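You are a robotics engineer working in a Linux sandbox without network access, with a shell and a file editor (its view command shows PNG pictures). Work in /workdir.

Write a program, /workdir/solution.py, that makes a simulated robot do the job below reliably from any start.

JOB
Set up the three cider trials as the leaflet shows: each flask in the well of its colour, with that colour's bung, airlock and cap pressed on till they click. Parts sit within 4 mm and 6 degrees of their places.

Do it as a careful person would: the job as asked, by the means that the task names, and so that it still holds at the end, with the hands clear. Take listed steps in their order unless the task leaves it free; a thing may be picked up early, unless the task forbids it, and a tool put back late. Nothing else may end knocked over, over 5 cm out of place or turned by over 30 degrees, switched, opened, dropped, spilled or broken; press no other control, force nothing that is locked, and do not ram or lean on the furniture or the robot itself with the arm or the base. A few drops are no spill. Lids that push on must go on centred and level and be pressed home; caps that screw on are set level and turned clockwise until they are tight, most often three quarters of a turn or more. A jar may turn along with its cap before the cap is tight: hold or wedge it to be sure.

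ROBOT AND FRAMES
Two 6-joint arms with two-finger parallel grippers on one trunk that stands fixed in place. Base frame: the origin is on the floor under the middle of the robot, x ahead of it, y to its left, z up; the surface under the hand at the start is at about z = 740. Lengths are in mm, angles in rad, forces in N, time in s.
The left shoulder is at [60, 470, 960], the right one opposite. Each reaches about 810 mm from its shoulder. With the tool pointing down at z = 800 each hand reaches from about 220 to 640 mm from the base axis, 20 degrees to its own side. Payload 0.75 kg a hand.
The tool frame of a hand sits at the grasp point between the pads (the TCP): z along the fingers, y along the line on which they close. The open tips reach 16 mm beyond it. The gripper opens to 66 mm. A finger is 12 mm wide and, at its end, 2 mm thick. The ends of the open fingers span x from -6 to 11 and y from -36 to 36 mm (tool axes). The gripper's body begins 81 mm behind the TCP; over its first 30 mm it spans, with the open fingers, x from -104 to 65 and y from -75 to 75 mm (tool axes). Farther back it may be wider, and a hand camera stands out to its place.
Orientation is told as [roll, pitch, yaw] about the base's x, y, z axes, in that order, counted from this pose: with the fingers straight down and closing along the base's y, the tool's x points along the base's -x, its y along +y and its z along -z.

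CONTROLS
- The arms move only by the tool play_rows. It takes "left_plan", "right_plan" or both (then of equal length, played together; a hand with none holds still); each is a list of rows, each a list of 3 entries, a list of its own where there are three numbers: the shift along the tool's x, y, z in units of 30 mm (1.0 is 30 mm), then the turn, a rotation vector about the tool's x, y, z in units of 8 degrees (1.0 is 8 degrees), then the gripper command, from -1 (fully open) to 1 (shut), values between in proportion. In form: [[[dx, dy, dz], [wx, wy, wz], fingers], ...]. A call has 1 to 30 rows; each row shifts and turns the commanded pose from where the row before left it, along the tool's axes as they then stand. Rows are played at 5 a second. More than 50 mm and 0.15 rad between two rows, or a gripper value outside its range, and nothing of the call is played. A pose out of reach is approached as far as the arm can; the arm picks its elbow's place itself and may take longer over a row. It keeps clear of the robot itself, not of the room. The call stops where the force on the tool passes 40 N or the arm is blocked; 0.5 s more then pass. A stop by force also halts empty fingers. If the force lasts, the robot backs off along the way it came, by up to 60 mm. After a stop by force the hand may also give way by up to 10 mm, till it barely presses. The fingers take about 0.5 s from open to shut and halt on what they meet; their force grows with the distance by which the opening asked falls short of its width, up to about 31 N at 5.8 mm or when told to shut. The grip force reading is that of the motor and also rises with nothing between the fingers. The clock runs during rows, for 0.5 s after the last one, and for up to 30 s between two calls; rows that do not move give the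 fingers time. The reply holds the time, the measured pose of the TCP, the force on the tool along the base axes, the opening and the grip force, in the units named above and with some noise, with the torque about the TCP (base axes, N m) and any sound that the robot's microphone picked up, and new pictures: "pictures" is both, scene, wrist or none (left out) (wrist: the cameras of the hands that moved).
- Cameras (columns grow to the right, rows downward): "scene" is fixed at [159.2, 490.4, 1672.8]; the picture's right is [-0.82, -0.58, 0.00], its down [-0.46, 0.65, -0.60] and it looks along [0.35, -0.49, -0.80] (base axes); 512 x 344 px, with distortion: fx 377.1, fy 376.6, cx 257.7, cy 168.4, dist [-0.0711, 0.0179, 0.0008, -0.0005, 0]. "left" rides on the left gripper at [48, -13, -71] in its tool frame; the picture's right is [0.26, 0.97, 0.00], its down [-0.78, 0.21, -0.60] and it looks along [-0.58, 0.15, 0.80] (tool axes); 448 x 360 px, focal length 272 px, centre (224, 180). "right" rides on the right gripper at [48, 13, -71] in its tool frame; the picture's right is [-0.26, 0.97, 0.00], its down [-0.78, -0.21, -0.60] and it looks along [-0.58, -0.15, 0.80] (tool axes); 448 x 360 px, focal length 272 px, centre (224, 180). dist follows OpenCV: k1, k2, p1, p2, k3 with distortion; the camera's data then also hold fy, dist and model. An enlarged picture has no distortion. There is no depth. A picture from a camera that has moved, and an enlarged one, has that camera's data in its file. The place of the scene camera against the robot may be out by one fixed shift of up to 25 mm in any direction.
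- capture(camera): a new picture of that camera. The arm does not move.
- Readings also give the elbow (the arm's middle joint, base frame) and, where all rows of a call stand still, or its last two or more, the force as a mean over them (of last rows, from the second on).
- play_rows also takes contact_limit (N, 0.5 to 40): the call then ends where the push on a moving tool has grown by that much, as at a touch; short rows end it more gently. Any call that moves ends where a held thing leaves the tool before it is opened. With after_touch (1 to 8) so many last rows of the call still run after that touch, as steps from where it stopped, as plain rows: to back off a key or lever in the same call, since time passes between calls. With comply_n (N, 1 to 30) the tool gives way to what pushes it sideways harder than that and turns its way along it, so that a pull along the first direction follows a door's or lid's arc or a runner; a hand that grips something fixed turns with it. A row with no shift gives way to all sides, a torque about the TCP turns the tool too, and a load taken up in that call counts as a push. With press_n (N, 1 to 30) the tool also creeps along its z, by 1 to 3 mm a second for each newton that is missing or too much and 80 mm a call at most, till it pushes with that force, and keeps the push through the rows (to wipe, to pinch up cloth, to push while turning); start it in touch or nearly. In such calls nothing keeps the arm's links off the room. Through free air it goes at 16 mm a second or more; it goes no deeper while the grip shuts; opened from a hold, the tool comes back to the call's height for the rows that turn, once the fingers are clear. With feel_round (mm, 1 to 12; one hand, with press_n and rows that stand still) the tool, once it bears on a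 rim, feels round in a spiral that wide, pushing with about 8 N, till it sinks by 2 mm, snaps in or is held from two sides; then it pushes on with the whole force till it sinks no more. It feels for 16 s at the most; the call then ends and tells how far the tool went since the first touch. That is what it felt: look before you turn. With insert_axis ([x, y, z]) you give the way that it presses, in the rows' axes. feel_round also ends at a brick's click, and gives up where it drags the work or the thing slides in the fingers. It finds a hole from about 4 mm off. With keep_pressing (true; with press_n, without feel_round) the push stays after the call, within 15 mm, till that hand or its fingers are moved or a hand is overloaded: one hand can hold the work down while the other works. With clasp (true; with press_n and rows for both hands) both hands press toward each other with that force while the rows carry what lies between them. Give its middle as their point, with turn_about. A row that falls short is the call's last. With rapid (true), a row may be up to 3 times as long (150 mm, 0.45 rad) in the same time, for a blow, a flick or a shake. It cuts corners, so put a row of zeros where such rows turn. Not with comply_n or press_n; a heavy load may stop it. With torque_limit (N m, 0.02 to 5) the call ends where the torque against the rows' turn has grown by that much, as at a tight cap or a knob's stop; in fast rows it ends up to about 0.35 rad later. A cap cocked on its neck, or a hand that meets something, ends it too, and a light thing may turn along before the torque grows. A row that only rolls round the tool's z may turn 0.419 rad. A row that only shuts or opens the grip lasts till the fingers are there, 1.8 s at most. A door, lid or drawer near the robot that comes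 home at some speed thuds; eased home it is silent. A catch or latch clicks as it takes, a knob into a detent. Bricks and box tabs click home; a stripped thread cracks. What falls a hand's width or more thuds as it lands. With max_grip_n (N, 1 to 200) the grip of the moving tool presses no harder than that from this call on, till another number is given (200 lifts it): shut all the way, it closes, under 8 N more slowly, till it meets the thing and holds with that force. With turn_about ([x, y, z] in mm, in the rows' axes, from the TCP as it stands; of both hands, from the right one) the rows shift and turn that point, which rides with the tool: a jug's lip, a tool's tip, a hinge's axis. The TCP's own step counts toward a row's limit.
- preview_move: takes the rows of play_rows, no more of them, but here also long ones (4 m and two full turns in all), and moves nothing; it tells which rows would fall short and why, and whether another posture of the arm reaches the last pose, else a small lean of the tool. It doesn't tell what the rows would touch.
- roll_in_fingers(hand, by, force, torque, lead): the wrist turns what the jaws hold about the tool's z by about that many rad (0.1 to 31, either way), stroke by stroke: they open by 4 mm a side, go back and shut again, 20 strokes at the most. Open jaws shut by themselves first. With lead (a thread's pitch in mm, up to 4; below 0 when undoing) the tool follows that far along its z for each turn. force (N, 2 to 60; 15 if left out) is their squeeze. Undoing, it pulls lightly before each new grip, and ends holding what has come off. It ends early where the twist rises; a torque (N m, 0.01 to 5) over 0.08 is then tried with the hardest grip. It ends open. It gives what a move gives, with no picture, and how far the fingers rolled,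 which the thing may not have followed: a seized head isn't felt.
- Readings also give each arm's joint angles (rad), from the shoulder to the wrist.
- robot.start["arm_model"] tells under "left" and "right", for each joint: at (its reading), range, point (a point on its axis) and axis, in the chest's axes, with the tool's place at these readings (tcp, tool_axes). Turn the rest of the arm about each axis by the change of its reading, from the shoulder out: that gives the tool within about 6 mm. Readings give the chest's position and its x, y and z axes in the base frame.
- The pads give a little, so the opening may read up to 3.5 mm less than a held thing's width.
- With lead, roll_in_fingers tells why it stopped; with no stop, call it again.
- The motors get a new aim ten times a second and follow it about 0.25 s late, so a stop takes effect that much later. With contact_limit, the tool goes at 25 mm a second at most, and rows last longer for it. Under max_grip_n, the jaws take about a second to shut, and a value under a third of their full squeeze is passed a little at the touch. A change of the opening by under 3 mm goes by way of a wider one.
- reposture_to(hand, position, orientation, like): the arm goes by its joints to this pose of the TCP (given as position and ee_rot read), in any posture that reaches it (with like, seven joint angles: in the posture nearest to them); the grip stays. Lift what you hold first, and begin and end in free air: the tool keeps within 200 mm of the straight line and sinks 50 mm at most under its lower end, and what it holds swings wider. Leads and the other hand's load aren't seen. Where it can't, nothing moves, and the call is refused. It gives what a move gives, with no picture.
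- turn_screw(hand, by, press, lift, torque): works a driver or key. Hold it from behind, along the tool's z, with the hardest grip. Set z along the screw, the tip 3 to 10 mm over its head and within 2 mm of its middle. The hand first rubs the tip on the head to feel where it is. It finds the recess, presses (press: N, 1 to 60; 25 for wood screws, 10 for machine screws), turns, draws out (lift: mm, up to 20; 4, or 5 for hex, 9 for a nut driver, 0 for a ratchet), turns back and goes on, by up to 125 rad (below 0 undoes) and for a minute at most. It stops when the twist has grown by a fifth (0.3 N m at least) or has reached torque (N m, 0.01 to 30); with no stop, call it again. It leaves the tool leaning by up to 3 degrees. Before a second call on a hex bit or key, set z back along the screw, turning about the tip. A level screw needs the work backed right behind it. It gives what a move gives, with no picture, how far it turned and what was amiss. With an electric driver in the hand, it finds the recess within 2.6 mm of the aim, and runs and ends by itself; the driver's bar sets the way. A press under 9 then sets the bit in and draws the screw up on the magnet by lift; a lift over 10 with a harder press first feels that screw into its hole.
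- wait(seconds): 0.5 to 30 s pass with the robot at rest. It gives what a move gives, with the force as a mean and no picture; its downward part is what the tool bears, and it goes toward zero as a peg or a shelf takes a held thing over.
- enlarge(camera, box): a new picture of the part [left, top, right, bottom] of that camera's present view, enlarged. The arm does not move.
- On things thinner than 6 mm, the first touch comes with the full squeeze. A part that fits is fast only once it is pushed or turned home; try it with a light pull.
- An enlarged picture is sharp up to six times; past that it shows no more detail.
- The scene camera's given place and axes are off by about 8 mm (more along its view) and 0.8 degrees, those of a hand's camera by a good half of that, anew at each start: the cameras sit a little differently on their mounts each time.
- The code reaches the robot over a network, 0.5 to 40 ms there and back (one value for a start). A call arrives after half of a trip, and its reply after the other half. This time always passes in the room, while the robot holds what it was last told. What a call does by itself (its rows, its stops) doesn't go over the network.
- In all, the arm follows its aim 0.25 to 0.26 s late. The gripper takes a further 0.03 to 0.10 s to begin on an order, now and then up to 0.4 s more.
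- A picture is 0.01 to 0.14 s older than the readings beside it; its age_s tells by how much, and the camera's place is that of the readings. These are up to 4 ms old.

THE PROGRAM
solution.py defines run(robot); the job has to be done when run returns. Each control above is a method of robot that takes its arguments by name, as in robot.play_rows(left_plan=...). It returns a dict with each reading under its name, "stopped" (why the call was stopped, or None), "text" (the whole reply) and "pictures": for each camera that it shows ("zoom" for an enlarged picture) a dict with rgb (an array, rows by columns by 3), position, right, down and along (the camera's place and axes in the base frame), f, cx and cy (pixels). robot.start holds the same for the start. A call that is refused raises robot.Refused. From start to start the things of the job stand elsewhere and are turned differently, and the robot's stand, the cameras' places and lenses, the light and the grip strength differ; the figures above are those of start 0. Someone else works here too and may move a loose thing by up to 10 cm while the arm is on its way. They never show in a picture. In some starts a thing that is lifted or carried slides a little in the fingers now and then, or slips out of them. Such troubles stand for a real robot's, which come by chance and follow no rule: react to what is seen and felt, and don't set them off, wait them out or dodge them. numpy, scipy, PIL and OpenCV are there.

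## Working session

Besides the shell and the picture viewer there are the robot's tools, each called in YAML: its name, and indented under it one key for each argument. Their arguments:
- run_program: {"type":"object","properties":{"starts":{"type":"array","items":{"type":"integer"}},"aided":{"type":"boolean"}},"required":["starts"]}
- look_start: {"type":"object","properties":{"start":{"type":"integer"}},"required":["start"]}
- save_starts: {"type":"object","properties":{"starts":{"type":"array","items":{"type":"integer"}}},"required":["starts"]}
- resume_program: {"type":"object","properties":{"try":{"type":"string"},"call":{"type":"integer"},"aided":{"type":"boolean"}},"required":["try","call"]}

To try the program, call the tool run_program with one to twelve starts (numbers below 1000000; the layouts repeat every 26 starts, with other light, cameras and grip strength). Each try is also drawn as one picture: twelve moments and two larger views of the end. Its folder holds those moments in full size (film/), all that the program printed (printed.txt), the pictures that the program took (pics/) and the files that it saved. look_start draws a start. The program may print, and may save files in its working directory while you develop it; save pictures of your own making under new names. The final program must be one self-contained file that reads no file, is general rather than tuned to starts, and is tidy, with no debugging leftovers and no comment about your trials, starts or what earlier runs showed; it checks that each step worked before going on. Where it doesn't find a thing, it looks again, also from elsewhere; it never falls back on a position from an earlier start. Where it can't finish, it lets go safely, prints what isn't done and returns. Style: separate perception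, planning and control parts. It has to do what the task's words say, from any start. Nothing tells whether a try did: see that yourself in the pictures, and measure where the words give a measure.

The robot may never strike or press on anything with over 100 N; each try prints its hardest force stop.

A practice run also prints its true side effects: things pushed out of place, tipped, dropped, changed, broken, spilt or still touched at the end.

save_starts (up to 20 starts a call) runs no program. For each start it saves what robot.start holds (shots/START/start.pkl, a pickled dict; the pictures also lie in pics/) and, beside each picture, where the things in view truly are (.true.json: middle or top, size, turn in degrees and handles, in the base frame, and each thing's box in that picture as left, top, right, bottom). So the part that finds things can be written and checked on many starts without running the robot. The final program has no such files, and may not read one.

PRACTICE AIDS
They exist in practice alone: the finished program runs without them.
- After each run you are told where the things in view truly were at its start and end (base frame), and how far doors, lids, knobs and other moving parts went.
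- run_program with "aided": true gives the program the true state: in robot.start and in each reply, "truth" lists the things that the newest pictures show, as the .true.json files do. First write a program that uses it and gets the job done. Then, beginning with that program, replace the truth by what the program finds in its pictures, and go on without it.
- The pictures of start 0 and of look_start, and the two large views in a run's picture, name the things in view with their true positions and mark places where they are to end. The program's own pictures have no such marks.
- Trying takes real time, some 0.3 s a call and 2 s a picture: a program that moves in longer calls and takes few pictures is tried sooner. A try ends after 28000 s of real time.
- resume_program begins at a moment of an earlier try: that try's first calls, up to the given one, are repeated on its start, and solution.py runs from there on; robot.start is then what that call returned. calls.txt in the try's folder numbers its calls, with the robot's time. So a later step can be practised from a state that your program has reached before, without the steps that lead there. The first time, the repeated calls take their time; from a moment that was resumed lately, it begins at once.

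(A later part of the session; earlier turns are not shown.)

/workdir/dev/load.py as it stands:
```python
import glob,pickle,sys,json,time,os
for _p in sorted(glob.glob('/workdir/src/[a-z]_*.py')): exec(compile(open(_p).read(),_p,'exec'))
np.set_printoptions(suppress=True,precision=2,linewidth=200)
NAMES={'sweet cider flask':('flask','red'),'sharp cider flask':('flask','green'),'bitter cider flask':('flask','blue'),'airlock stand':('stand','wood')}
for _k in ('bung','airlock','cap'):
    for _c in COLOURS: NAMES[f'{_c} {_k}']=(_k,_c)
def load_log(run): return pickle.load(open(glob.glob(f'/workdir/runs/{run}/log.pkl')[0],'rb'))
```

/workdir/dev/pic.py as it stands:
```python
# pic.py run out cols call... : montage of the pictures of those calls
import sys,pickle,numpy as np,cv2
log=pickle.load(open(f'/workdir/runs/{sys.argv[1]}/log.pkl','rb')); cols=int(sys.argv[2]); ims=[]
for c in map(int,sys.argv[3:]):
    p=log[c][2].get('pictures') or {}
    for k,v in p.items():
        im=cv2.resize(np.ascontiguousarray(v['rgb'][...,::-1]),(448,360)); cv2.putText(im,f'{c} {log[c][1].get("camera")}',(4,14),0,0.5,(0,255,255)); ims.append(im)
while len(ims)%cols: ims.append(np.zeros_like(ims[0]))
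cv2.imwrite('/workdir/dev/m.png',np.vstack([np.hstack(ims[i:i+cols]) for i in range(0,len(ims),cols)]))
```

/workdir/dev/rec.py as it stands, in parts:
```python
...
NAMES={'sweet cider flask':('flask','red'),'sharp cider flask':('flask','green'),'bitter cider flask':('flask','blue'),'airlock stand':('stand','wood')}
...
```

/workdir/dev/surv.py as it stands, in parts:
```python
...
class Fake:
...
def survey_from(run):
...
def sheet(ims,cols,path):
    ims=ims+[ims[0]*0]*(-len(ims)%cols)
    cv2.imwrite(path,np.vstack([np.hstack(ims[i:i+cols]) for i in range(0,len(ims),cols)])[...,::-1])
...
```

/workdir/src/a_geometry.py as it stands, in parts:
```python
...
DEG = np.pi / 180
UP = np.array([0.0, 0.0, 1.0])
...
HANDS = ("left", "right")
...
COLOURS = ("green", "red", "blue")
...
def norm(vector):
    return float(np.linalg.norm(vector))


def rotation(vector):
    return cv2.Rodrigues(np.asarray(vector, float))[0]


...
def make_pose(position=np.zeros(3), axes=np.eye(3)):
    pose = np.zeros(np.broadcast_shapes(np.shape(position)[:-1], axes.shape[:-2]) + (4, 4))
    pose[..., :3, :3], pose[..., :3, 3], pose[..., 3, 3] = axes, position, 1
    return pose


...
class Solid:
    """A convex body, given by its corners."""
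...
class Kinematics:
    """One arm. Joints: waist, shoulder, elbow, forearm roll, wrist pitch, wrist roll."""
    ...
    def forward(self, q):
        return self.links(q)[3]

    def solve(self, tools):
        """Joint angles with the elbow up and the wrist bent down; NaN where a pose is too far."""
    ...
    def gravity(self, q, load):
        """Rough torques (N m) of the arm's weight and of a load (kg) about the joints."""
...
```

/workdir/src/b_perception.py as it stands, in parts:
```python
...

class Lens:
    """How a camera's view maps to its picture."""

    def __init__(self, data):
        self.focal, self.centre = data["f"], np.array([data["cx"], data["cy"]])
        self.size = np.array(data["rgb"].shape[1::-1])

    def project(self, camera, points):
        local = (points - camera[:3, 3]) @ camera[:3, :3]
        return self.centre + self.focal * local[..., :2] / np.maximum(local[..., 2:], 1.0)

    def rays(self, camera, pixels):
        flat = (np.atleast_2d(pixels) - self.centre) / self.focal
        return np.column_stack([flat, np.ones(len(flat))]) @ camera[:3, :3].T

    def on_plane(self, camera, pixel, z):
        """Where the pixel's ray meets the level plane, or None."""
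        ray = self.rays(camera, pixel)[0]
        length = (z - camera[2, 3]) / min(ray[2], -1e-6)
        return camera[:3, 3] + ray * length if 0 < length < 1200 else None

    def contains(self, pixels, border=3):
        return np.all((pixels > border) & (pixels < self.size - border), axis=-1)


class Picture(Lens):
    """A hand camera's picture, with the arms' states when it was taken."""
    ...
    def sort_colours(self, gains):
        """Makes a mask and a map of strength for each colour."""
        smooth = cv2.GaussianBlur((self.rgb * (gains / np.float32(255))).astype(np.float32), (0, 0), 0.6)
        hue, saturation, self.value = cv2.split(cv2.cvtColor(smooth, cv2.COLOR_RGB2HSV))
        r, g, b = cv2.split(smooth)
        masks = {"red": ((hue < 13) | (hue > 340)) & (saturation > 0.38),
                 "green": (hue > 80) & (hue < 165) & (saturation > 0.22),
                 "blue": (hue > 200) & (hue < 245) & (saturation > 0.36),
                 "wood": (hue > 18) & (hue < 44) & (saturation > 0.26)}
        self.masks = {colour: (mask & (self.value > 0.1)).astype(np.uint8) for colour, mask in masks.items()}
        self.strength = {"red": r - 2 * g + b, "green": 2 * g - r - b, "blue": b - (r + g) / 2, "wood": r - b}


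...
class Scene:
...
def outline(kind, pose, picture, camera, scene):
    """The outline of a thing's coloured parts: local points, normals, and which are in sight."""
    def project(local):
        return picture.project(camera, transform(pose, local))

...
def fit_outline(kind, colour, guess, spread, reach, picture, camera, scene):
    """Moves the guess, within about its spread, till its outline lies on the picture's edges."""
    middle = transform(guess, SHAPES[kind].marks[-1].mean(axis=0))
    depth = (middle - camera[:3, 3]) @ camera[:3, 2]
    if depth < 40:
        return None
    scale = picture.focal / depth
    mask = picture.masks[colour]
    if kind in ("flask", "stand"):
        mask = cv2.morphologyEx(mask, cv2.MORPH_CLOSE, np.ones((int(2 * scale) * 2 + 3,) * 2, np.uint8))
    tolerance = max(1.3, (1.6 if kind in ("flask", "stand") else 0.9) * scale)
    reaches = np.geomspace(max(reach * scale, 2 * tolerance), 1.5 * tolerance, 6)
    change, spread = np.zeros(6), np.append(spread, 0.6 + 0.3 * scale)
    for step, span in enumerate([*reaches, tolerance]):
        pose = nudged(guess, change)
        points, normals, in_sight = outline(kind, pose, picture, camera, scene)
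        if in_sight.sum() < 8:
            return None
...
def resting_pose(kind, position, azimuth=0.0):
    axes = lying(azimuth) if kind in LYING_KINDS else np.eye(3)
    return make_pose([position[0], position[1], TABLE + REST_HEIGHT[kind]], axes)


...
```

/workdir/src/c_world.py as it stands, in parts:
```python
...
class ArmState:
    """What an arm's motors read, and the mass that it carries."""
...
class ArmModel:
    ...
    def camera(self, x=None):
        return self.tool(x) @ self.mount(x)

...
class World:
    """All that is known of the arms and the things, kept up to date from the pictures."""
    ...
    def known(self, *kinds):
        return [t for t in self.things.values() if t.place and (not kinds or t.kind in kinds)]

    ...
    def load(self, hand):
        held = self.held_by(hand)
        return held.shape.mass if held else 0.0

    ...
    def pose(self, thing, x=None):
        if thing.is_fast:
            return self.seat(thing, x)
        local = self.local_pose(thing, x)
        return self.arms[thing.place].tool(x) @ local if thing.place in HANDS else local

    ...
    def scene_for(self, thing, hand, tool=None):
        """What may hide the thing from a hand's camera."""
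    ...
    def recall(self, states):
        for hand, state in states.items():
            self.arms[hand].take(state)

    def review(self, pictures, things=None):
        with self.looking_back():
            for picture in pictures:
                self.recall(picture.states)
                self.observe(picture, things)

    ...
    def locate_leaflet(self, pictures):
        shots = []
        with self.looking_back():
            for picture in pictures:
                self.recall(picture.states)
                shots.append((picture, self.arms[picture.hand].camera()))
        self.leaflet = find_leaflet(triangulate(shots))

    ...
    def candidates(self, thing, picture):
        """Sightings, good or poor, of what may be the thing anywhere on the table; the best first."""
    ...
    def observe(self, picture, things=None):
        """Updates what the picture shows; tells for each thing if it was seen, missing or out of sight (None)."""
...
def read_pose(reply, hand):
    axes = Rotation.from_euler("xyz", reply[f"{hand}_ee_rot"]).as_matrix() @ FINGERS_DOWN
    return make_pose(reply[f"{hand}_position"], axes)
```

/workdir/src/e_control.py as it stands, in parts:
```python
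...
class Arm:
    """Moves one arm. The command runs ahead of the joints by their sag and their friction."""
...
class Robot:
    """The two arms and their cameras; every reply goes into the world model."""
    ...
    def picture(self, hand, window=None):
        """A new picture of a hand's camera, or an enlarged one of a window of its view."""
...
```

```bash
cd /workdir; cat > dev/fric4.py <<'E'
exec(open('/workdir/dev/load.py').read())
from scipy.optimize import least_squares
def series(log,h):
    st=log[0][2]; k=Kinematics(st['arm_model'][h],np.array(st['chest position'])); q=k.solve(read_pose(st,h)); T=k.forward(q-Arm.OWN_SAG*k.gravity(q,0)); out=[]; seg=0; flask=False
    for i,(name,a,r) in enumerate(log):
        if h+'_position' not in r: continue
        q0=q; q=k.solve(read_pose(r,h))
        if name=='play_rows' and h+'_plan' in a:
            if r['stopped']: T=k.forward(q-Arm.OWN_SAG*k.gravity(q,0)); seg+=1; continue
            cs=[k.solve(T)]
            for d,w,g in a[h+'_plan']: T=T@make_pose(np.array(d)*30,rotation(np.array(w)*8*DEG)); cs.append(k.solve(T))
            cs=np.array(cs); Fz=r[h+'_force'][2]; op=r[h+'_opening']
            flask=33<op<37 and r[h+'_gripper_force']>10 and (flask or Fz<-5.5)
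            if Fz>3.2 or (flask and Fz>-2) or len(a[h+'_plan'])==1: continue
            d=cs[-1]-cs[max(-5,-len(cs))]
            out.append(dict(i=i,seg=seg,lag=(cs[-1]-q)*1e3,q=q,dq=q-q0,d=d,g=k.gravity(q,0),gl=(k.gravity(q,1)-k.gravity(q,0))*flask*0.5))
    return out
P=[]
for run in sys.argv[1:]:
    log=load_log(run)
    for h in HANDS:
        S=series(log,h); P+=[(a,b) for a,b in zip(S,S[1:]) if a['seg']==b['seg'] and b['i']-a['i']<9 and np.abs(a['q']-b['q']).max()<0.35]
for j in range(6):
    A,y=[],[]
    for a,b in P:
        if all(abs(x['dq'][j])>0.005 and x['d'][j]*x['dq'][j]>0 and abs(x['d'][j])>0.004 for x in (a,b)):
            f=lambda x:np.array([1,abs(x['g'][j]),x['gl'][j]*np.sign(x['g'][j]),0,0])*np.sign(x['dq'][j])-np.array([0,0,0,x['g'][j],x['gl'][j]])
            A.append(f(b)-f(a)); y.append((b['lag']-a['lag'])[j])
    A,y=np.array(A),np.array(y)
    r=least_squares(lambda c:np.append(A@c-y,c*0.02),np.zeros(5),loss='soft_l1',f_scale=3)
    sd=np.sqrt(np.diag(np.linalg.inv(A.T@A+1e-4*np.eye(5))))*1.5*np.median(np.abs(A@r.x-y))
    print(j,len(y),'w0,w/g,w/load,sag,loadsag',r.x,'+-',sd,'res',np.median(np.abs(A@r.x-y)).round(1))
E
python dev/fric4.py 013_start4 013_start1 013_start7 013_start14 009_start14 008_start14
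```

```text
0 35 w0,w/g,w/load,sag,loadsag [4.73 0.   0.   0.   0.  ] +- [  0.39 348.49 348.49 348.49 348.49] res 2.3
1 201 w0,w/g,w/load,sag,loadsag [1.31 1.62 1.4  0.38 4.69] +- [0.92 0.12 0.34 1.28 0.39] res 2.3
2 221 w0,w/g,w/load,sag,loadsag [3.29 0.65 0.36 5.43 3.78] +- [3.66 1.12 0.77 5.18 1.23] res 5.3
3 119 w0,w/g,w/load,sag,loadsag [ 1.26  3.12  0.26  4.82 10.35] +- [  0.63   3.96   6.08  23.75 386.21] res 4.3
4 289 w0,w/g,w/load,sag,loadsag [ 0.53  2.89 -4.27  2.1  18.89] +- [0.6  2.62 2.28 9.3  4.19] res 4.3
5 154 w0,w/g,w/load,sag,loadsag [3.72 0.   0.   0.   0.  ] +- [  0.4  609.65 609.65 609.65 609.65] res 4.1
```

```bash
cd /workdir; grep -h -E "^END|^survey" runs/013_*/notes.txt | cut -c1-700; cat dev/surv.py; cat dev/lay.py; ls shots | head -40; nproc; free -g
```

```text
survey 15 79s rf:7 gf:8 bf:5 rb:12 ra:9@1 rc:12 gb:10 ga:11@0 gc:9 bb:10 ba:9@1 bc:9 ws:11 True
END 463s cpu 66s 233 calls; relay bb | 101:the right hand has no free path | relay rf | 120:the right hand has no free path | relay rf | 140:the right hand has no free path | relay rf | 159:the right hand has no free path | relay rf | 206:the blue flask is not where it was | relay bf | CRASH
survey 16 93s rf:3 gf:4 bf:5 rb:7 ra:5@-1 rc:6 gb:6 ga:6@1 gc:4 bb:6 ba:5@1 bc:4 ws:7 True
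END 546s cpu 91s 279 calls; relay ga | 100:the right hand has no free path | relay rf | 101:the right hand has no free path | relay rf | 101:the right hand has no free path | relay rf | 101:the right hand has no free path | 102:the right hand has no free path | relay rf | 103:the right hand has no free path | relay rf | 103:the right hand has no free path | relay rf | 103:the right hand has no free path | 104:the right hand has no free path | relay rf | 105:the right hand has no free path | relay rf | 105:the right hand has no free path | relay rf | 105:the right hand has no free path | 106:the right hand has no free path | relay rf | 107:the right hand has no free path | relay rf | 107:the 
survey 34 161s rf:1 gf:2 blue flask:MISSING rb:1 ra:1@0 rc:1 gb:1 ga:1@-1 gc:0 bb:1 blue airlock:MISSING bc:1 ws:1 True
END 1357s cpu 259s 680 calls; 227:the left hand was stopped: stopped in row 6 (left hand): the arm was blocked; the commanded pose is now the measured one | relay rf | 231:the left hand was stopped: stopped in row 3 (left hand): the arm was blocked; the commanded pose is now the measured one | relay rf | 379:noclick red bung | 403:noclick red bung | 428:the left hand was stopped: stopped in row 2 (left hand): the force on the tool passed its limit at 41 N (the readings are from after the stop); the commanded pose is now the measured one | relay rb | 512:the left hand was stopped: stopped in row 3 (left hand): the force on the tool passed its limit at 40 N (the readings are from after the sto
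survey 28 136s rf:2 green flask:MISSING blue flask:MISSING rb:2 ra:2@0 rc:3 gb:2 ga:2@0 gc:2 bb:3 ba:5@-3 bc:1 ws:2 True
END 375s cpu 57s 172 calls; relay bb | relay gc | relay bf | CRASH
exec(open('/workdir/dev/load.py').read())
class Fake:
    def __init__(s,start): s.start=start
def survey_from(run):
    log=load_log(run); world=World(log[0][2]); bot=Robot(Fake(log[0][2]),world); raw=[]; truth={}
    for name,k,r in log:
        bot.take(r)
        for t in r.get('truth') or []: truth[t['name']]=t
        if name=='capture' and len(raw)<14: raw.append((k['camera'],r['pictures'][k['camera']],{h:world.arms[h].state for h in HANDS}))
        if len(raw)==14: break
    pics=[Picture(c,d,st) for c,d,st in raw]
    for h in HANDS: world.calibrate_camera([p for p in pics if p.hand==h])
    return world,pics,truth
def errors(world,truth):
    out=[]
    for n,t in truth.items():
        if n not in NAMES: continue
        th=world.things[NAMES[n]]
        if not th.place: out.append(f'{th}:MISSING'); continue
        P=world.pose(th); c=transform(P,UP*th.shape.height/2); e=c-t['centre']; s=f'{th.colour[0]}{th.kind[0]}:{np.hypot(*e[:2]):.0f}'
        if th.kind=='airlock': s+=f'@{(azimuth_of(P[:3,2])/DEG-t["yaw"]+90+180)%360-180:.0f}'
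        out.append(s)
    return ' '.join(out)
def draw(world,pic,k=1):
    im=cv2.resize(pic.rgb,None,fx=k,fy=k,interpolation=cv2.INTER_CUBIC); cam=world.arms[pic.hand].camera()
    for th in world.known():
        P=world.pose(th)
        if (P[:3,3]-cam[:3,3])@cam[:3,2]<30: continue
        pts,_,ok=outline(th.kind,P,pic,cam,world.scene_for(th,pic.hand))
        for (u,v),o in zip(pic.project(cam,transform(P,pts))*k,ok):
            if 0<=u<im.shape[1] and 0<=v<im.shape[0]: im[int(v),int(u)]=(255,255,0) if o else (255,0,255)
    for f in finger_frames(world.arms[pic.hand].state.opening):
        for u,v in pic.project(world.arms[pic.hand].mount(),transform(f,FINGER_END))*k: cv2.circle(im,(int(u),int(v)),1,(0,255,255))
    for sol in world.furniture():
        if np.all((sol.corners-cam[:3,3])@cam[:3,2]>20):
            px=pic.project(cam,sol.corners)*k; cv2.polylines(im,[px[hull_order(px)].astype(np.int32)],True,(0,255,255))
    return im
def sheet(ims,cols,path):
    ims=ims+[ims[0]*0]*(-len(ims)%cols)
    cv2.imwrite(path,np.vstack([np.hstack(ims[i:i+cols]) for i in range(0,len(ims),cols)])[...,::-1])
if __name__=='__main__':
  for run in sys.argv[1:]:
    t0=time.time(); world,pics,truth=survey_from(run+'/' if 0 else run); ims=[]
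    wells=[t for t in world.things.values() if t.kind=='well']
    for things in (wells,wells,None):
        if things is None:
            world.locate_leaflet(pics)
        for p in pics:
            world.recall(p.states); world.observe(p,things)
            if things is None: ims.append(draw(world,p))
    print(run,f'{time.time()-t0:.0f}s',errors(world,truth))
    pickle.dump((world,truth),open(f'/workdir/dev/w_{run}.pkl','wb'))
    if 0: print('   wells',[world.pose(w)[:3,3].round(1).tolist() for w in world.known('well')],truth.get('cider trial leaflet',{}).get('centre'),truth.get('cider trial leaflet',{}).get('yaw'))
    if 0: c=world.leaflet.corners; print('   leaflet',c[:4].mean(0),azimuth_of(c[0]-c[1])/DEG,norm(c[0]-c[1]))
    sheet(ims,4,f'/workdir/dev/sv_{run}.png')
import json
for s in range(26):
    t={}
    for c in ['scene','left','right']:
        for x in json.load(open(f'shots/{s}/pics/000_{c}.true.json'))['things']: t[x['name']]=x
    print(s,' '.join(f"{''.join(w[:2] for w in n.split())}:{x['centre'][0]:.0f},{x['centre'][1]:.0f}"+(f"@{x['yaw']:.0f}" if 'airlock' in n else '')+(f"T{x['tilt']}" if (x['tilt']!=0)!=(n.endswith('airlock')) else '') for n,x in t.items()))
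0
1
10
11
12
13
14
15
16
17
18
19
2
20
21
22
23
24
25
3
4
5
6
7
8
9
2
               total        used        free      shared  buff/cache   available
Mem:               3           0           3           0           0           3
Swap:              0           0           0
```

```bash
cd /workdir; python - <<'E'
import pickle
log=pickle.load(open('/workdir/runs/013_start7/log.pkl','rb'))
print([i for i,l in enumerate(log) if l[0]=='capture'][:30])
t={x['name']:x['centre'] for l in log[:40] for x in l[2].get('truth') or []}
print({k:v for k,v in t.items() if 'flask' in k})
E
python dev/pic.py 013_start7 4 $(python -c "
import pickle
log=pickle.load(open('/workdir/runs/013_start7/log.pkl','rb'))
print(*[i for i,l in enumerate(log) if l[0]=='capture'][6:22])"); cat dev/sim0.py | head -60
```

```text
[6, 8, 10, 12, 14, 16, 18, 20, 22, 24, 26, 28, 30, 32, 34, 38, 42, 44, 48, 50, 52, 54, 57, 60, 64, 66, 81, 85, 87, 100]
{'sweet cider flask': [375.0, -391.0, 805.0], 'sharp cider flask': [574.0, -529.0, 805.0], 'bitter cider flask': [580.0, -366.0, 805.0]}
# kinematic stand-in for the robot: no pictures worth the name, only to shake out errors in the code
exec(open('/workdir/dev/load.py').read()); exec(open('/workdir/dev/rec.py').read())
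log=load_log('007_start0'); st=log[0][2]
class F:
    Refused=ValueError
    def __init__(s): s.start=st; s.T={h:read_pose(st,h) for h in HANDS}; s.k={h:Kinematics(st['arm_model'][h],np.array(st['chest position'])) for h in HANDS}; s.n=0
    def play_rows(s,**k):
        r=dict(stopped=None,text='')
        for h in HANDS:
            for d,w,g in k.get(h+'_plan',[]): s.T[h]=s.T[h]@make_pose(np.array(d)*30,rotation(np.array(w)*8*DEG)); s.n+=1
            r[h+'_position']=s.T[h][:3,3]; r[h+'_ee_rot']=Rotation.from_matrix(s.T[h][:3,:3]@FINGERS_DOWN).as_euler('xyz'); q=np.zeros(7); q[Kinematics.JOINTS]=s.k[h].solve(s.T[h])*s.k[h].signs
            r[h+'_joint angles']=q; r[h+'_opening']=66; r[h+'_force']=[0,0,0]
        return r
    def capture(s,camera): print(camera,s.T[camera][:3,3],s.T[camera][:3,2],s.n,time.time()-t0); return dict(pictures=st['pictures'])
    def enlarge(s,camera,box): return dict(pictures={'zoom':st['pictures'][camera]})
t0=time.time(); Skills(F()).survey()
```

View /workdir/dev/m.png

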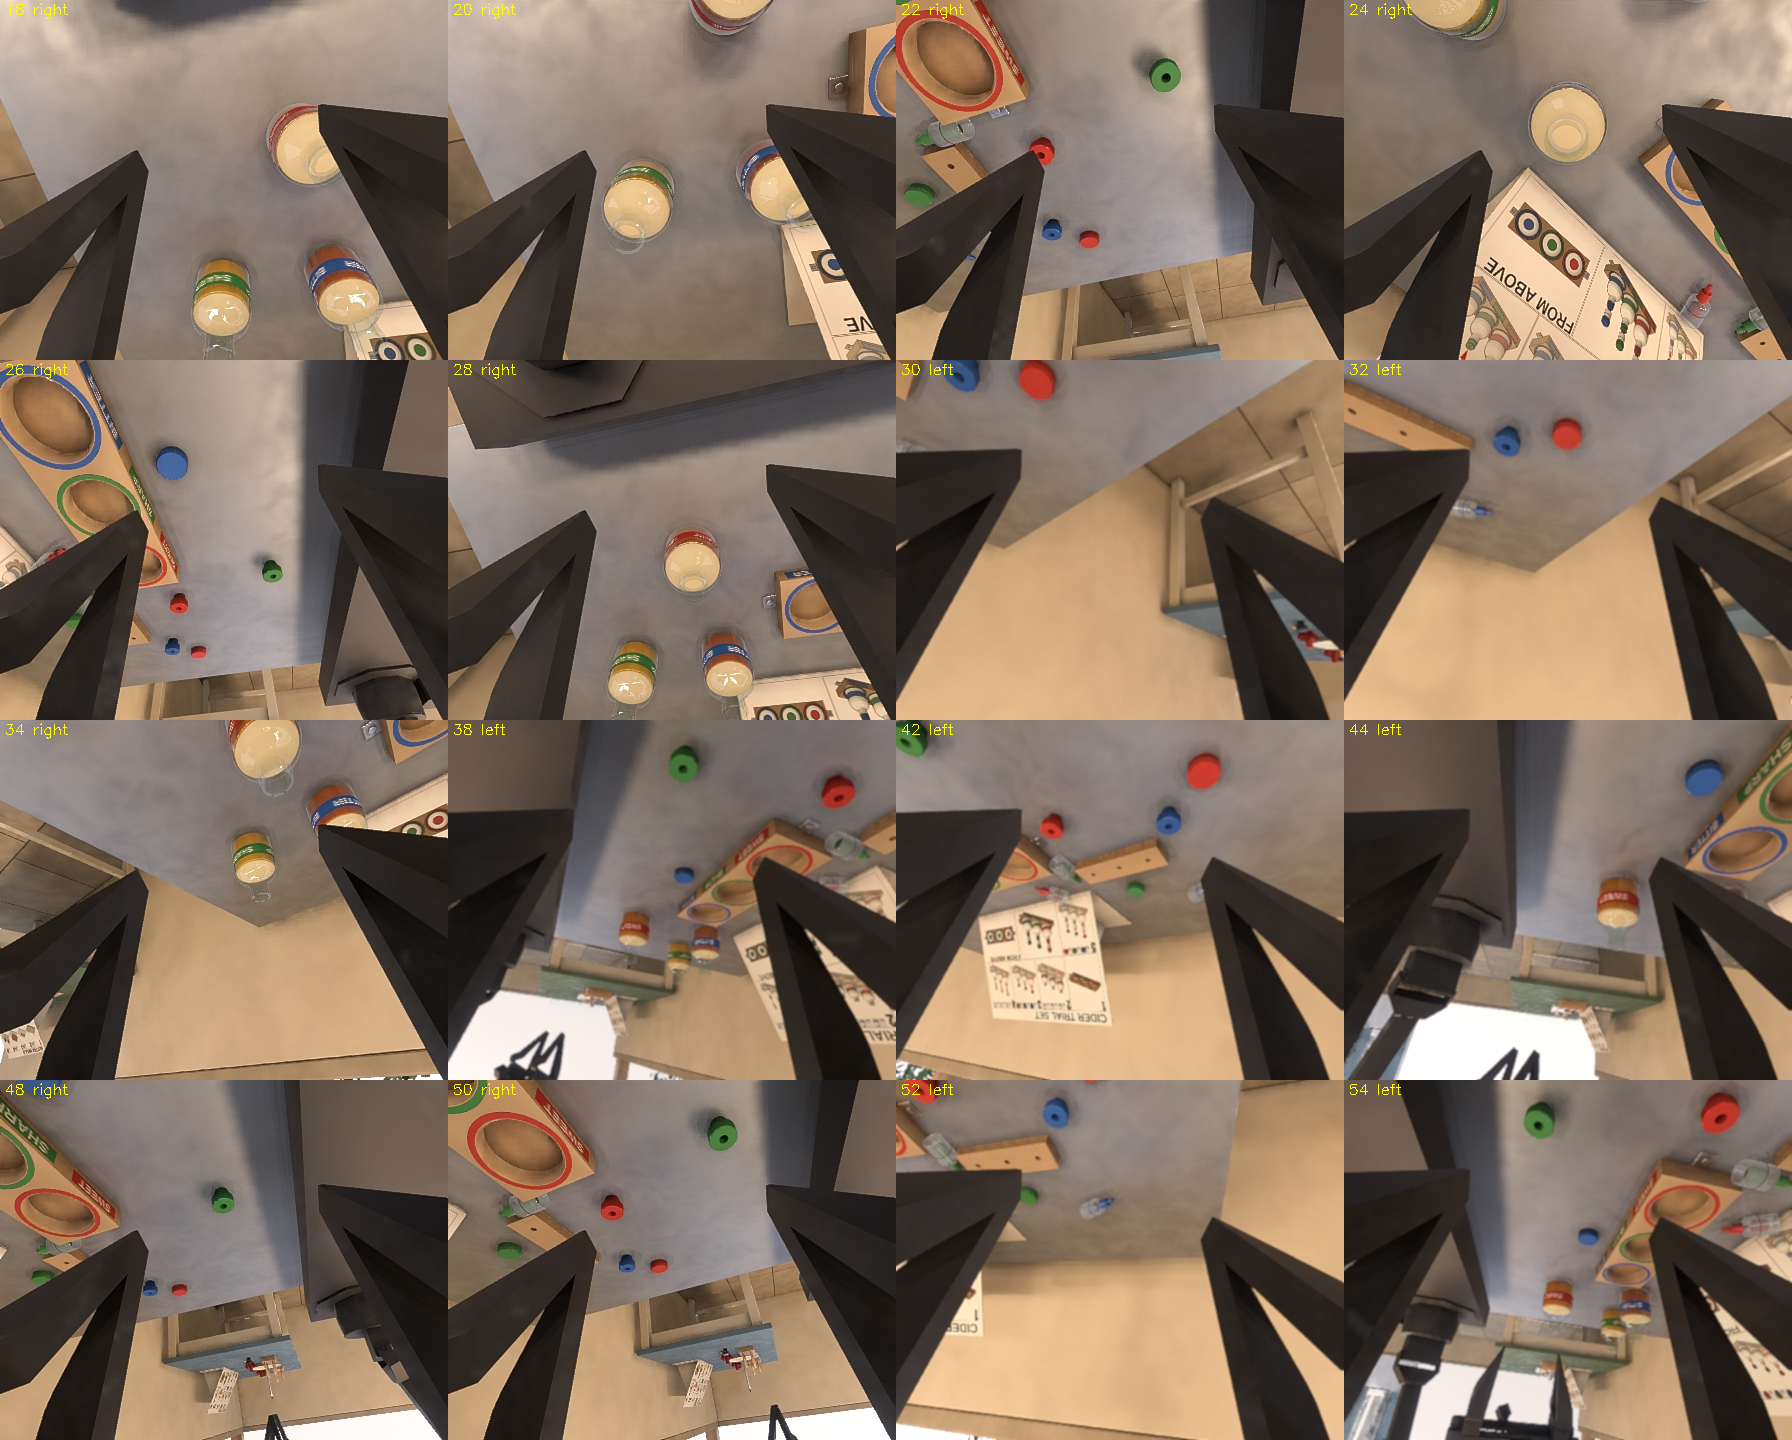

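```bash
cd /workdir; cat > dev/fl.py <<'E'
exec(open('/workdir/dev/surv.py').read().split("if __name__")[0])
for run in sys.argv[1:]:
    world,pics,truth=survey_from(run); pics=pics[:14]
    wells=[t for t in world.things.values() if t.kind=='well']
    world.review(pics*2,wells); world.locate_leaflet(pics)
    for w in world.known('well'): w.place='stack'
    for i,p in enumerate(pics):
        world.recall(p.states); p.sort_colours(world.arms[p.hand].gains); s=''
        for n,t in truth.items():
            if 'flask' not in n: continue
            th=world.things[NAMES[n]]; c=[x for x in world.candidates(th,p) if norm(x.pose[:2,3]-t['centre'][:2])<40]
            cam=world.arms[p.hand].camera(); P=resting_pose('flask',t['centre']); vis=outline('flask',P,p,cam,world.scene_for(th,p.hand))[2].mean()
            d=P[:3,3]+47*UP-cam[:3,3]
            if vis>0.5: s+=f' | {th.colour} el {np.arcsin(-d[2]/norm(d))/DEG:.0f} d {norm(d):.0f} vis {vis:.1f} '+(f'm {c[0].match:.2f} sw {c[0].swelling:.1f}/{c[0].scale:.1f} e {norm(c[0].pose[:2,3]-t["centre"][:2]):.0f} {c[0].convincing}' if c else 'none')
        r=world.observe(p)
        if s: print(run,i,s,[(t.colour,v,t.place) for t,v in r.items() if t.kind=='flask' and v is not None])
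E
python dev/fl.py 013_start7 013_start4
```

```text
013_start7 1  | red el 25 d 655 vis 1.0 m 0.65 sw -0.2/0.5 e 7 False | green el 19 d 843 vis 1.0 m 0.58 sw -0.8/0.4 e 8 False | blue el 23 d 716 vis 1.0 none []
013_start7 2  | green el 23 d 654 vis 0.9 m 0.48 sw -0.7/0.5 e 5 False | blue el 30 d 525 vis 1.0 m 0.39 sw -0.4/0.5 e 4 False []
013_start7 4  | red el 34 d 508 vis 1.0 m 0.61 sw -0.3/0.6 e 6 False | green el 24 d 679 vis 0.9 m 0.44 sw -0.6/0.4 e 7 False | blue el 30 d 557 vis 1.0 m 0.40 sw -0.4/0.5 e 4 False []
013_start7 6  | red el 70 d 315 vis 0.9 m 0.44 sw 1.4/0.9 e 4 False | green el 45 d 418 vis 0.9 m 0.73 sw -0.3/0.7 e 4 False | blue el 44 d 424 vis 1.0 m 0.53 sw -0.2/0.8 e 3 False []
013_start7 7  | red el 73 d 312 vis 0.8 none | green el 63 d 333 vis 1.0 m 0.58 sw -0.1/0.8 e 3 False | blue el 62 d 336 vis 0.7 none []
013_start7 9  | green el 66 d 324 vis 0.6 m 0.66 sw -0.1/1.1 e 1 False | blue el 79 d 301 vis 1.0 none []
013_start7 11  | red el 65 d 393 vis 1.0 m 0.55 sw 0.4/0.7 e 3 False | green el 42 d 533 vis 0.9 m 0.70 sw -0.3/0.6 e 2 False | blue el 44 d 514 vis 1.0 m 0.40 sw -0.2/0.6 e 2 False []
013_start4 1  | red el 37 d 469 vis 1.0 m 0.68 sw -0.2/0.6 e 1 False | green el 25 d 677 vis 1.0 m 0.73 sw -0.5/0.4 e 3 False | blue el 29 d 589 vis 1.0 m 0.16 sw -0.3/0.5 e 8 False []
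013_start4 2  | green el 32 d 487 vis 1.0 m 0.63 sw -0.5/0.6 e 1 False | blue el 38 d 424 vis 0.9 m 0.67 sw -0.3/0.8 e 4 False []
013_start4 4  | red el 55 d 345 vis 1.0 m 0.61 sw 0.1/0.8 e 1 False | blue el 40 d 442 vis 1.0 m 0.29 sw -0.5/0.6 e 1 False []
013_start4 10  | green el 52 d 328 vis 0.8 m 0.69 sw -0.1/1.0 e 3 False []
013_start4 11  | red el 53 d 442 vis 1.0 m 0.55 sw -0.4/0.6 e 6 False | blue el 60 d 407 vis 1.0 none []
013_start4 13  | blue el 53 d 347 vis 0.6 m 0.72 sw -0.1/0.9 e 6 False []
```

```bash
cd /workdir; cat > dev/fl2.py <<'E'
exec(open('/workdir/dev/surv.py').read().split("if __name__")[0])
ims=[]
for run in sys.argv[1:]:
    world,pics,truth=survey_from(run)
    wells=[t for t in world.things.values() if t.kind=='well']
    world.review(pics*2,wells)
    n0=len(ims)
    for i,p in enumerate(pics):
        world.recall(p.states); p.sort_colours(world.arms[p.hand].gains)
        for n,t in truth.items():
            if 'flask' not in n: continue
            th=world.things[NAMES[n]]
            cam=world.arms[p.hand].camera(); P=resting_pose('flask',t['centre']); vis=outline('flask',P,p,cam,world.scene_for(th,p.hand))[2].mean()
            d=P[:3,3]+47*UP-cam[:3,3]
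            if vis>0.8 and norm(d)<560 and np.arcsin(-d[2]/norm(d))<62*DEG and len(ims)-n0<9:
                u,v=p.project(cam,P[:3,3]+47*UP); k=140/(p.focal/(d@cam[:3,2])*130)
                M=np.array([[k,0,70-k*u],[0,k,70-k*v]])
                a=cv2.warpAffine(np.clip(p.rgb*world.arms[p.hand].gains,0,255).astype(np.uint8),M,(140,140),flags=cv2.INTER_CUBIC); m=cv2.warpAffine(p.masks[th.colour]*255,M,(140,140),flags=cv2.INTER_NEAREST)
                ims.append(np.vstack([a,np.dstack([m]*3)]))
sheet(ims,9,'/workdir/dev/m.png')
E
python dev/fl2.py 013_start7 013_start4 013_start1 007_start2 007_start9 007_start16
```

```text
(no output)
```

View /workdir/dev/m.png

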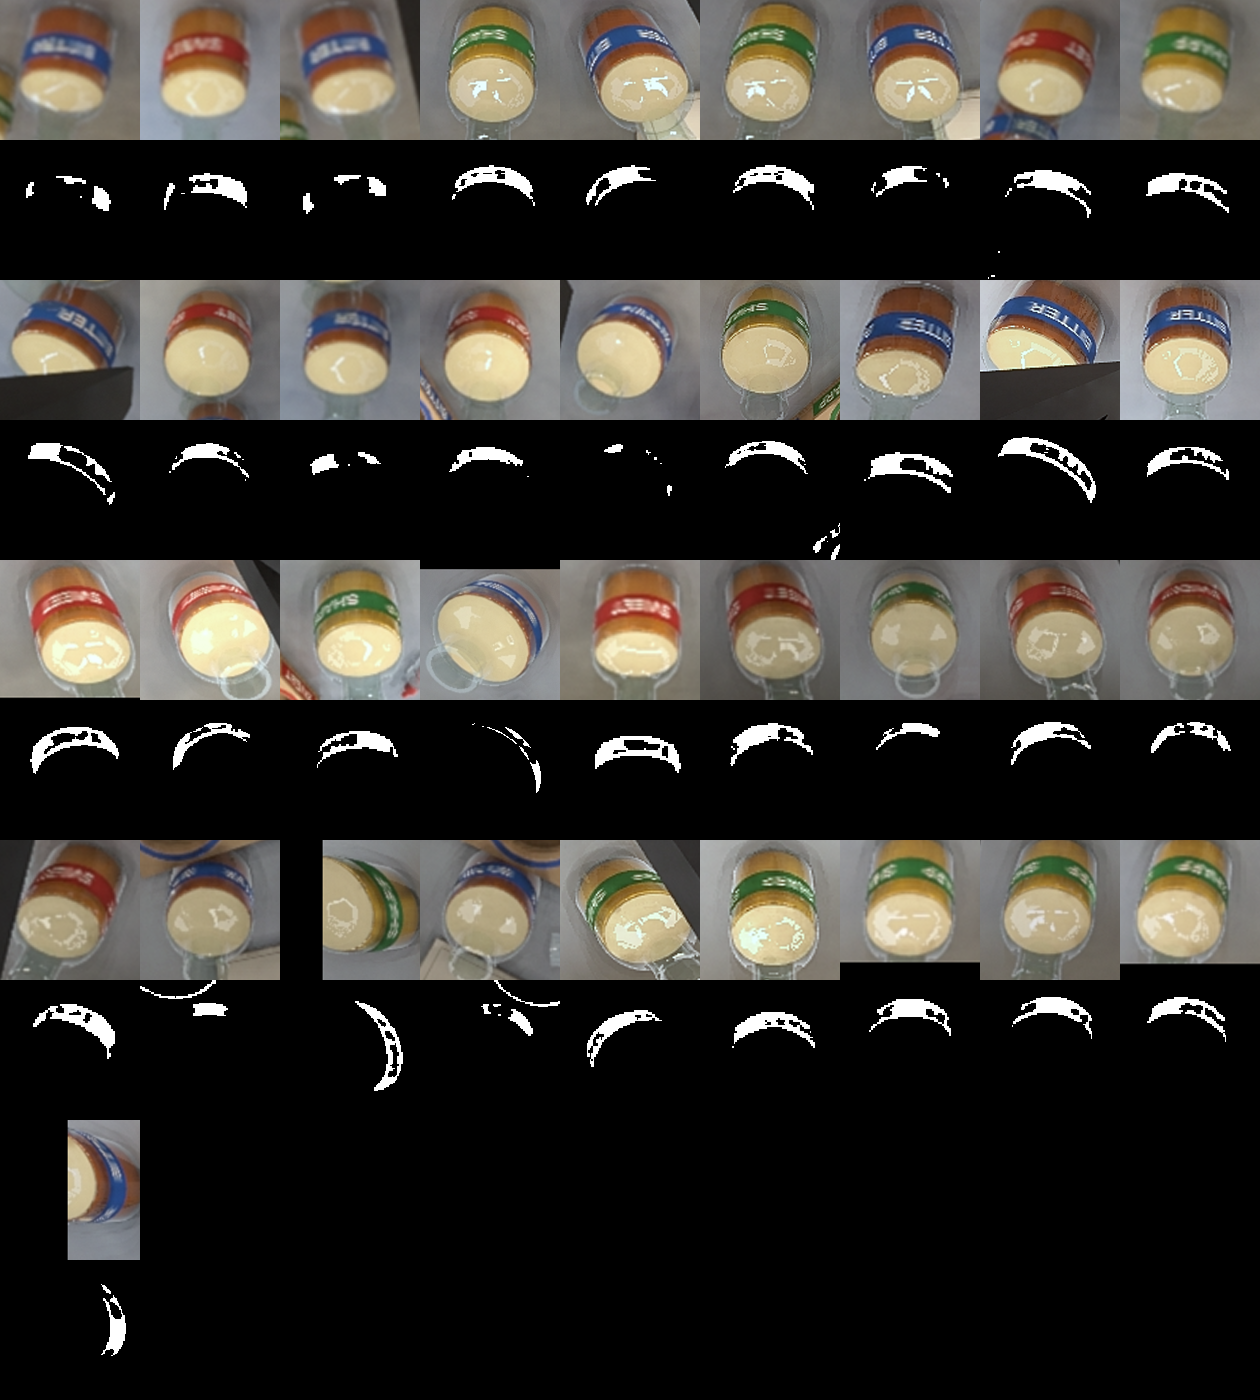

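```bash
cd /workdir; cat > dev/cache.py <<'E'
# caches calibrated worlds (wells, leaflet) with their survey pictures
exec(open('/workdir/dev/surv.py').read().split("if __name__")[0])
out={}
for d in sorted(glob.glob('/workdir/runs/007_start*')+glob.glob('/workdir/runs/013_start*')):
    run=os.path.basename(d); world,pics,truth=survey_from(run)
    wells=[t for t in world.things.values() if t.kind=='well']
    world.review(pics*2,wells); world.locate_leaflet(pics)
    for w in world.known('well'): w.place='stack'
    log=load_log(run); first={}
    for n,k,r in log[:40]:
        for t in r.get('truth') or []: first.setdefault(t['name'],t)
    out[run]=dict(start=log[0][2],x=world.estimate.x,cov=world.estimate.cov,leaflet=world.leaflet and world.leaflet.corners,gains={h:a.gains for h,a in world.arms.items()},
       wells={t.colour:t.base for t in world.known('well')},pics=[(p.hand,dict(f=p.focal,cx=p.centre[0],cy=p.centre[1],rgb=p.rgb),{h:(s.q,s.opening) for h,s in p.states.items()}) for p in pics],truth=first)
pickle.dump(out,open('/workdir/dev/cache.pkl','wb'))
E
python dev/cache.py; cat > dev/cl.py <<'E'
exec(open('/workdir/dev/surv.py').read().split("if __name__")[0])
CACHE=pickle.load(open('/workdir/dev/cache.pkl','rb'))
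def cached(run):
    c=CACHE[run]; w=World(c['start']); Robot(Fake(c['start']),w); n=len(c['x']); w.estimate.x[:n]=c['x']; w.estimate.cov[:n,:n]=c['cov']; w.leaflet=None if c['leaflet'] is None else Solid(c['leaflet'])
    for h,g in c['gains'].items(): w.arms[h].gains=g
    for col,b in c['wells'].items(): t=w.things['well',col]; t.base,t.place=b,'stack'
    return w,[Picture(h,d,{k:ArmState(q,o,w.arms[k].kinematics.gravity(q,0)) for k,(q,o) in s.items()}) for h,d,s in c['pics']],c['truth']
E
cat > dev/fl.py <<'E'
exec(open('/workdir/dev/cl.py').read())
rows=[]; false=[]
for run in CACHE:
    world,pics,truth=cached(run)
    for i,p in enumerate(pics):
        world.recall(p.states); p.sort_colours(world.arms[p.hand].gains)
        for n,t in truth.items():
            if 'flask' not in n: continue
            th=world.things[NAMES[n]]; C=world.candidates(th,p); c=[x for x in C if norm(x.pose[:2,3]-t['centre'][:2])<30]
            false+=[(round(x.match,2),round(x.in_sight,2),x.convincing,run,i,th.colour,x.pose[:2,3].round().tolist()) for x in C if norm(x.pose[:2,3]-t['centre'][:2])>=30 and x.in_sight>0.5]
            cam=world.arms[p.hand].camera(); P=resting_pose('flask',t['centre']); vis=outline('flask',P,p,cam,world.scene_for(th,p.hand))[2].mean()
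            d=P[:3,3]+47*UP-cam[:3,3]; el=np.arcsin(-d[2]/norm(d))/DEG
            if vis>0.7 and el<62 and norm(d)<650: rows.append((COLOURS.index(th.colour),c[0].match if c else 0,c[0].convincing if c else 0,norm(c[0].pose[:2,3]-t['centre'][:2]) if c else np.nan))
rows=np.array(rows,float)
for k,col in enumerate(COLOURS):
    r=rows[rows[:,0]==k]; print(col,len(r),'match pct',np.percentile(r[:,1],[10,25,50,75]),'convincing',r[:,2].mean().round(2),'err',np.nanpercentile(r[:,3],[50,90]))
for f in sorted(false)[::-1][:8]: print(f)
E
python dev/fl.py
```

```text
green 33 match pct [0.61 0.63 0.66 0.71] convincing 0.09 err [ 5.57 10.17]
red 20 match pct [0.61 0.63 0.7  0.8 ] convincing 0.25 err [4.4 7.4]
blue 45 match pct [0.06 0.37 0.5  0.65] convincing 0.02 err [4.65 9.88]
(np.float64(0.54), np.float64(0.6), np.False_, '007_start3', 6, 'blue', [501.0, 6.0])
(np.float64(0.51), np.float64(0.6), np.False_, '007_start3', 6, 'blue', [500.0, 7.0])
(np.float64(0.48), np.float64(1.0), np.False_, '007_start3', 5, 'blue', [486.0, -7.0])
(np.float64(0.48), np.float64(1.0), np.False_, '007_start3', 5, 'blue', [486.0, -8.0])
(np.float64(0.47), np.float64(1.0), np.False_, '007_start3', 5, 'blue', [486.0, -6.0])
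(np.float64(0.46), np.float64(0.6), np.False_, '007_start3', 6, 'blue', [500.0, 7.0])
(np.float64(0.44), np.float64(0.52), np.False_, '013_start14', 10, 'green', [685.0, 234.0])
(np.float64(0.44), np.float64(0.52), np.False_, '013_start14', 10, 'green', [685.0, 234.0])
```

```bash
cd /workdir; python - <<'E'
import re
p='src/b_perception.py'; s=open(p).read()
s=s.replace('''        self.strength = {"red"''','''        labels = {"red": (hue < 13) | (hue > 320), "green": (hue > 72) & (hue < 175), "blue": (hue > 195) & (hue < 290)}
        self.labels = {colour: ((cv2.dilate(self.masks[colour], np.ones((21, 21))) > 0) & label & (saturation > SATL[colour])).astype(np.uint8)
                       for colour, label in labels.items()}
        self.strength = {"red"''')
s=s.replace('''    mask = picture.masks[colour]
    if kind in ("flask", "stand"):
        mask = cv2.morphologyEx(mask, cv2.MORPH_CLOSE, np.ones((int(2 * scale) * 2 + 3,) * 2, np.uint8))''','''    mask = picture.labels[colour] if kind == "flask" else picture.masks[colour]
    if kind in ("flask", "stand"):
        mask = cv2.morphologyEx(mask, cv2.MORPH_CLOSE, np.ones((int(CLOSE * scale) * 2 + 3,) * 2, np.uint8))''')
s=s.replace('class Lens:','SATL=dict(red=0.2,green=0.12,blue=0.2); CLOSE=3\nclass Lens:')
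open(p,'w').write(s)
E
python dev/fl.py; sed -i 's/p.masks\[th.colour\]\*255/cv2.morphologyEx(p.labels[th.colour],cv2.MORPH_CLOSE,np.ones((7,7)))*255/' dev/fl2.py;  python dev/fl2.py 013_start7 013_start4 007_start2
```

```text
green 33 match pct [0.74 0.77 0.82 0.85] convincing 0.67 err [ 5.88 10.29]
red 20 match pct [0.68 0.75 0.81 0.87] convincing 0.5 err [4.62 7.59]
blue 45 match pct [0.36 0.66 0.76 0.79] convincing 0.24 err [4.32 6.67]
(np.float64(0.65), np.float64(0.6), np.False_, '007_start3', 6, 'blue', [500.0, 6.0])
(np.float64(0.62), np.float64(0.6), np.False_, '007_start3', 6, 'blue', [500.0, 7.0])
(np.float64(0.59), np.float64(0.6), np.False_, '007_start3', 6, 'blue', [500.0, 7.0])
(np.float64(0.53), np.float64(1.0), np.False_, '007_start3', 13, 'blue', [507.0, -22.0])
(np.float64(0.53), np.float64(1.0), np.False_, '007_start3', 12, 'blue', [482.0, -3.0])
(np.float64(0.53), np.float64(1.0), np.False_, '007_start3', 5, 'blue', [487.0, -7.0])
(np.float64(0.53), np.float64(1.0), np.False_, '007_start3', 5, 'blue', [486.0, -6.0])
(np.float64(0.53), np.float64(1.0), np.False_, '007_start3', 5, 'blue', [486.0, -7.0])
```

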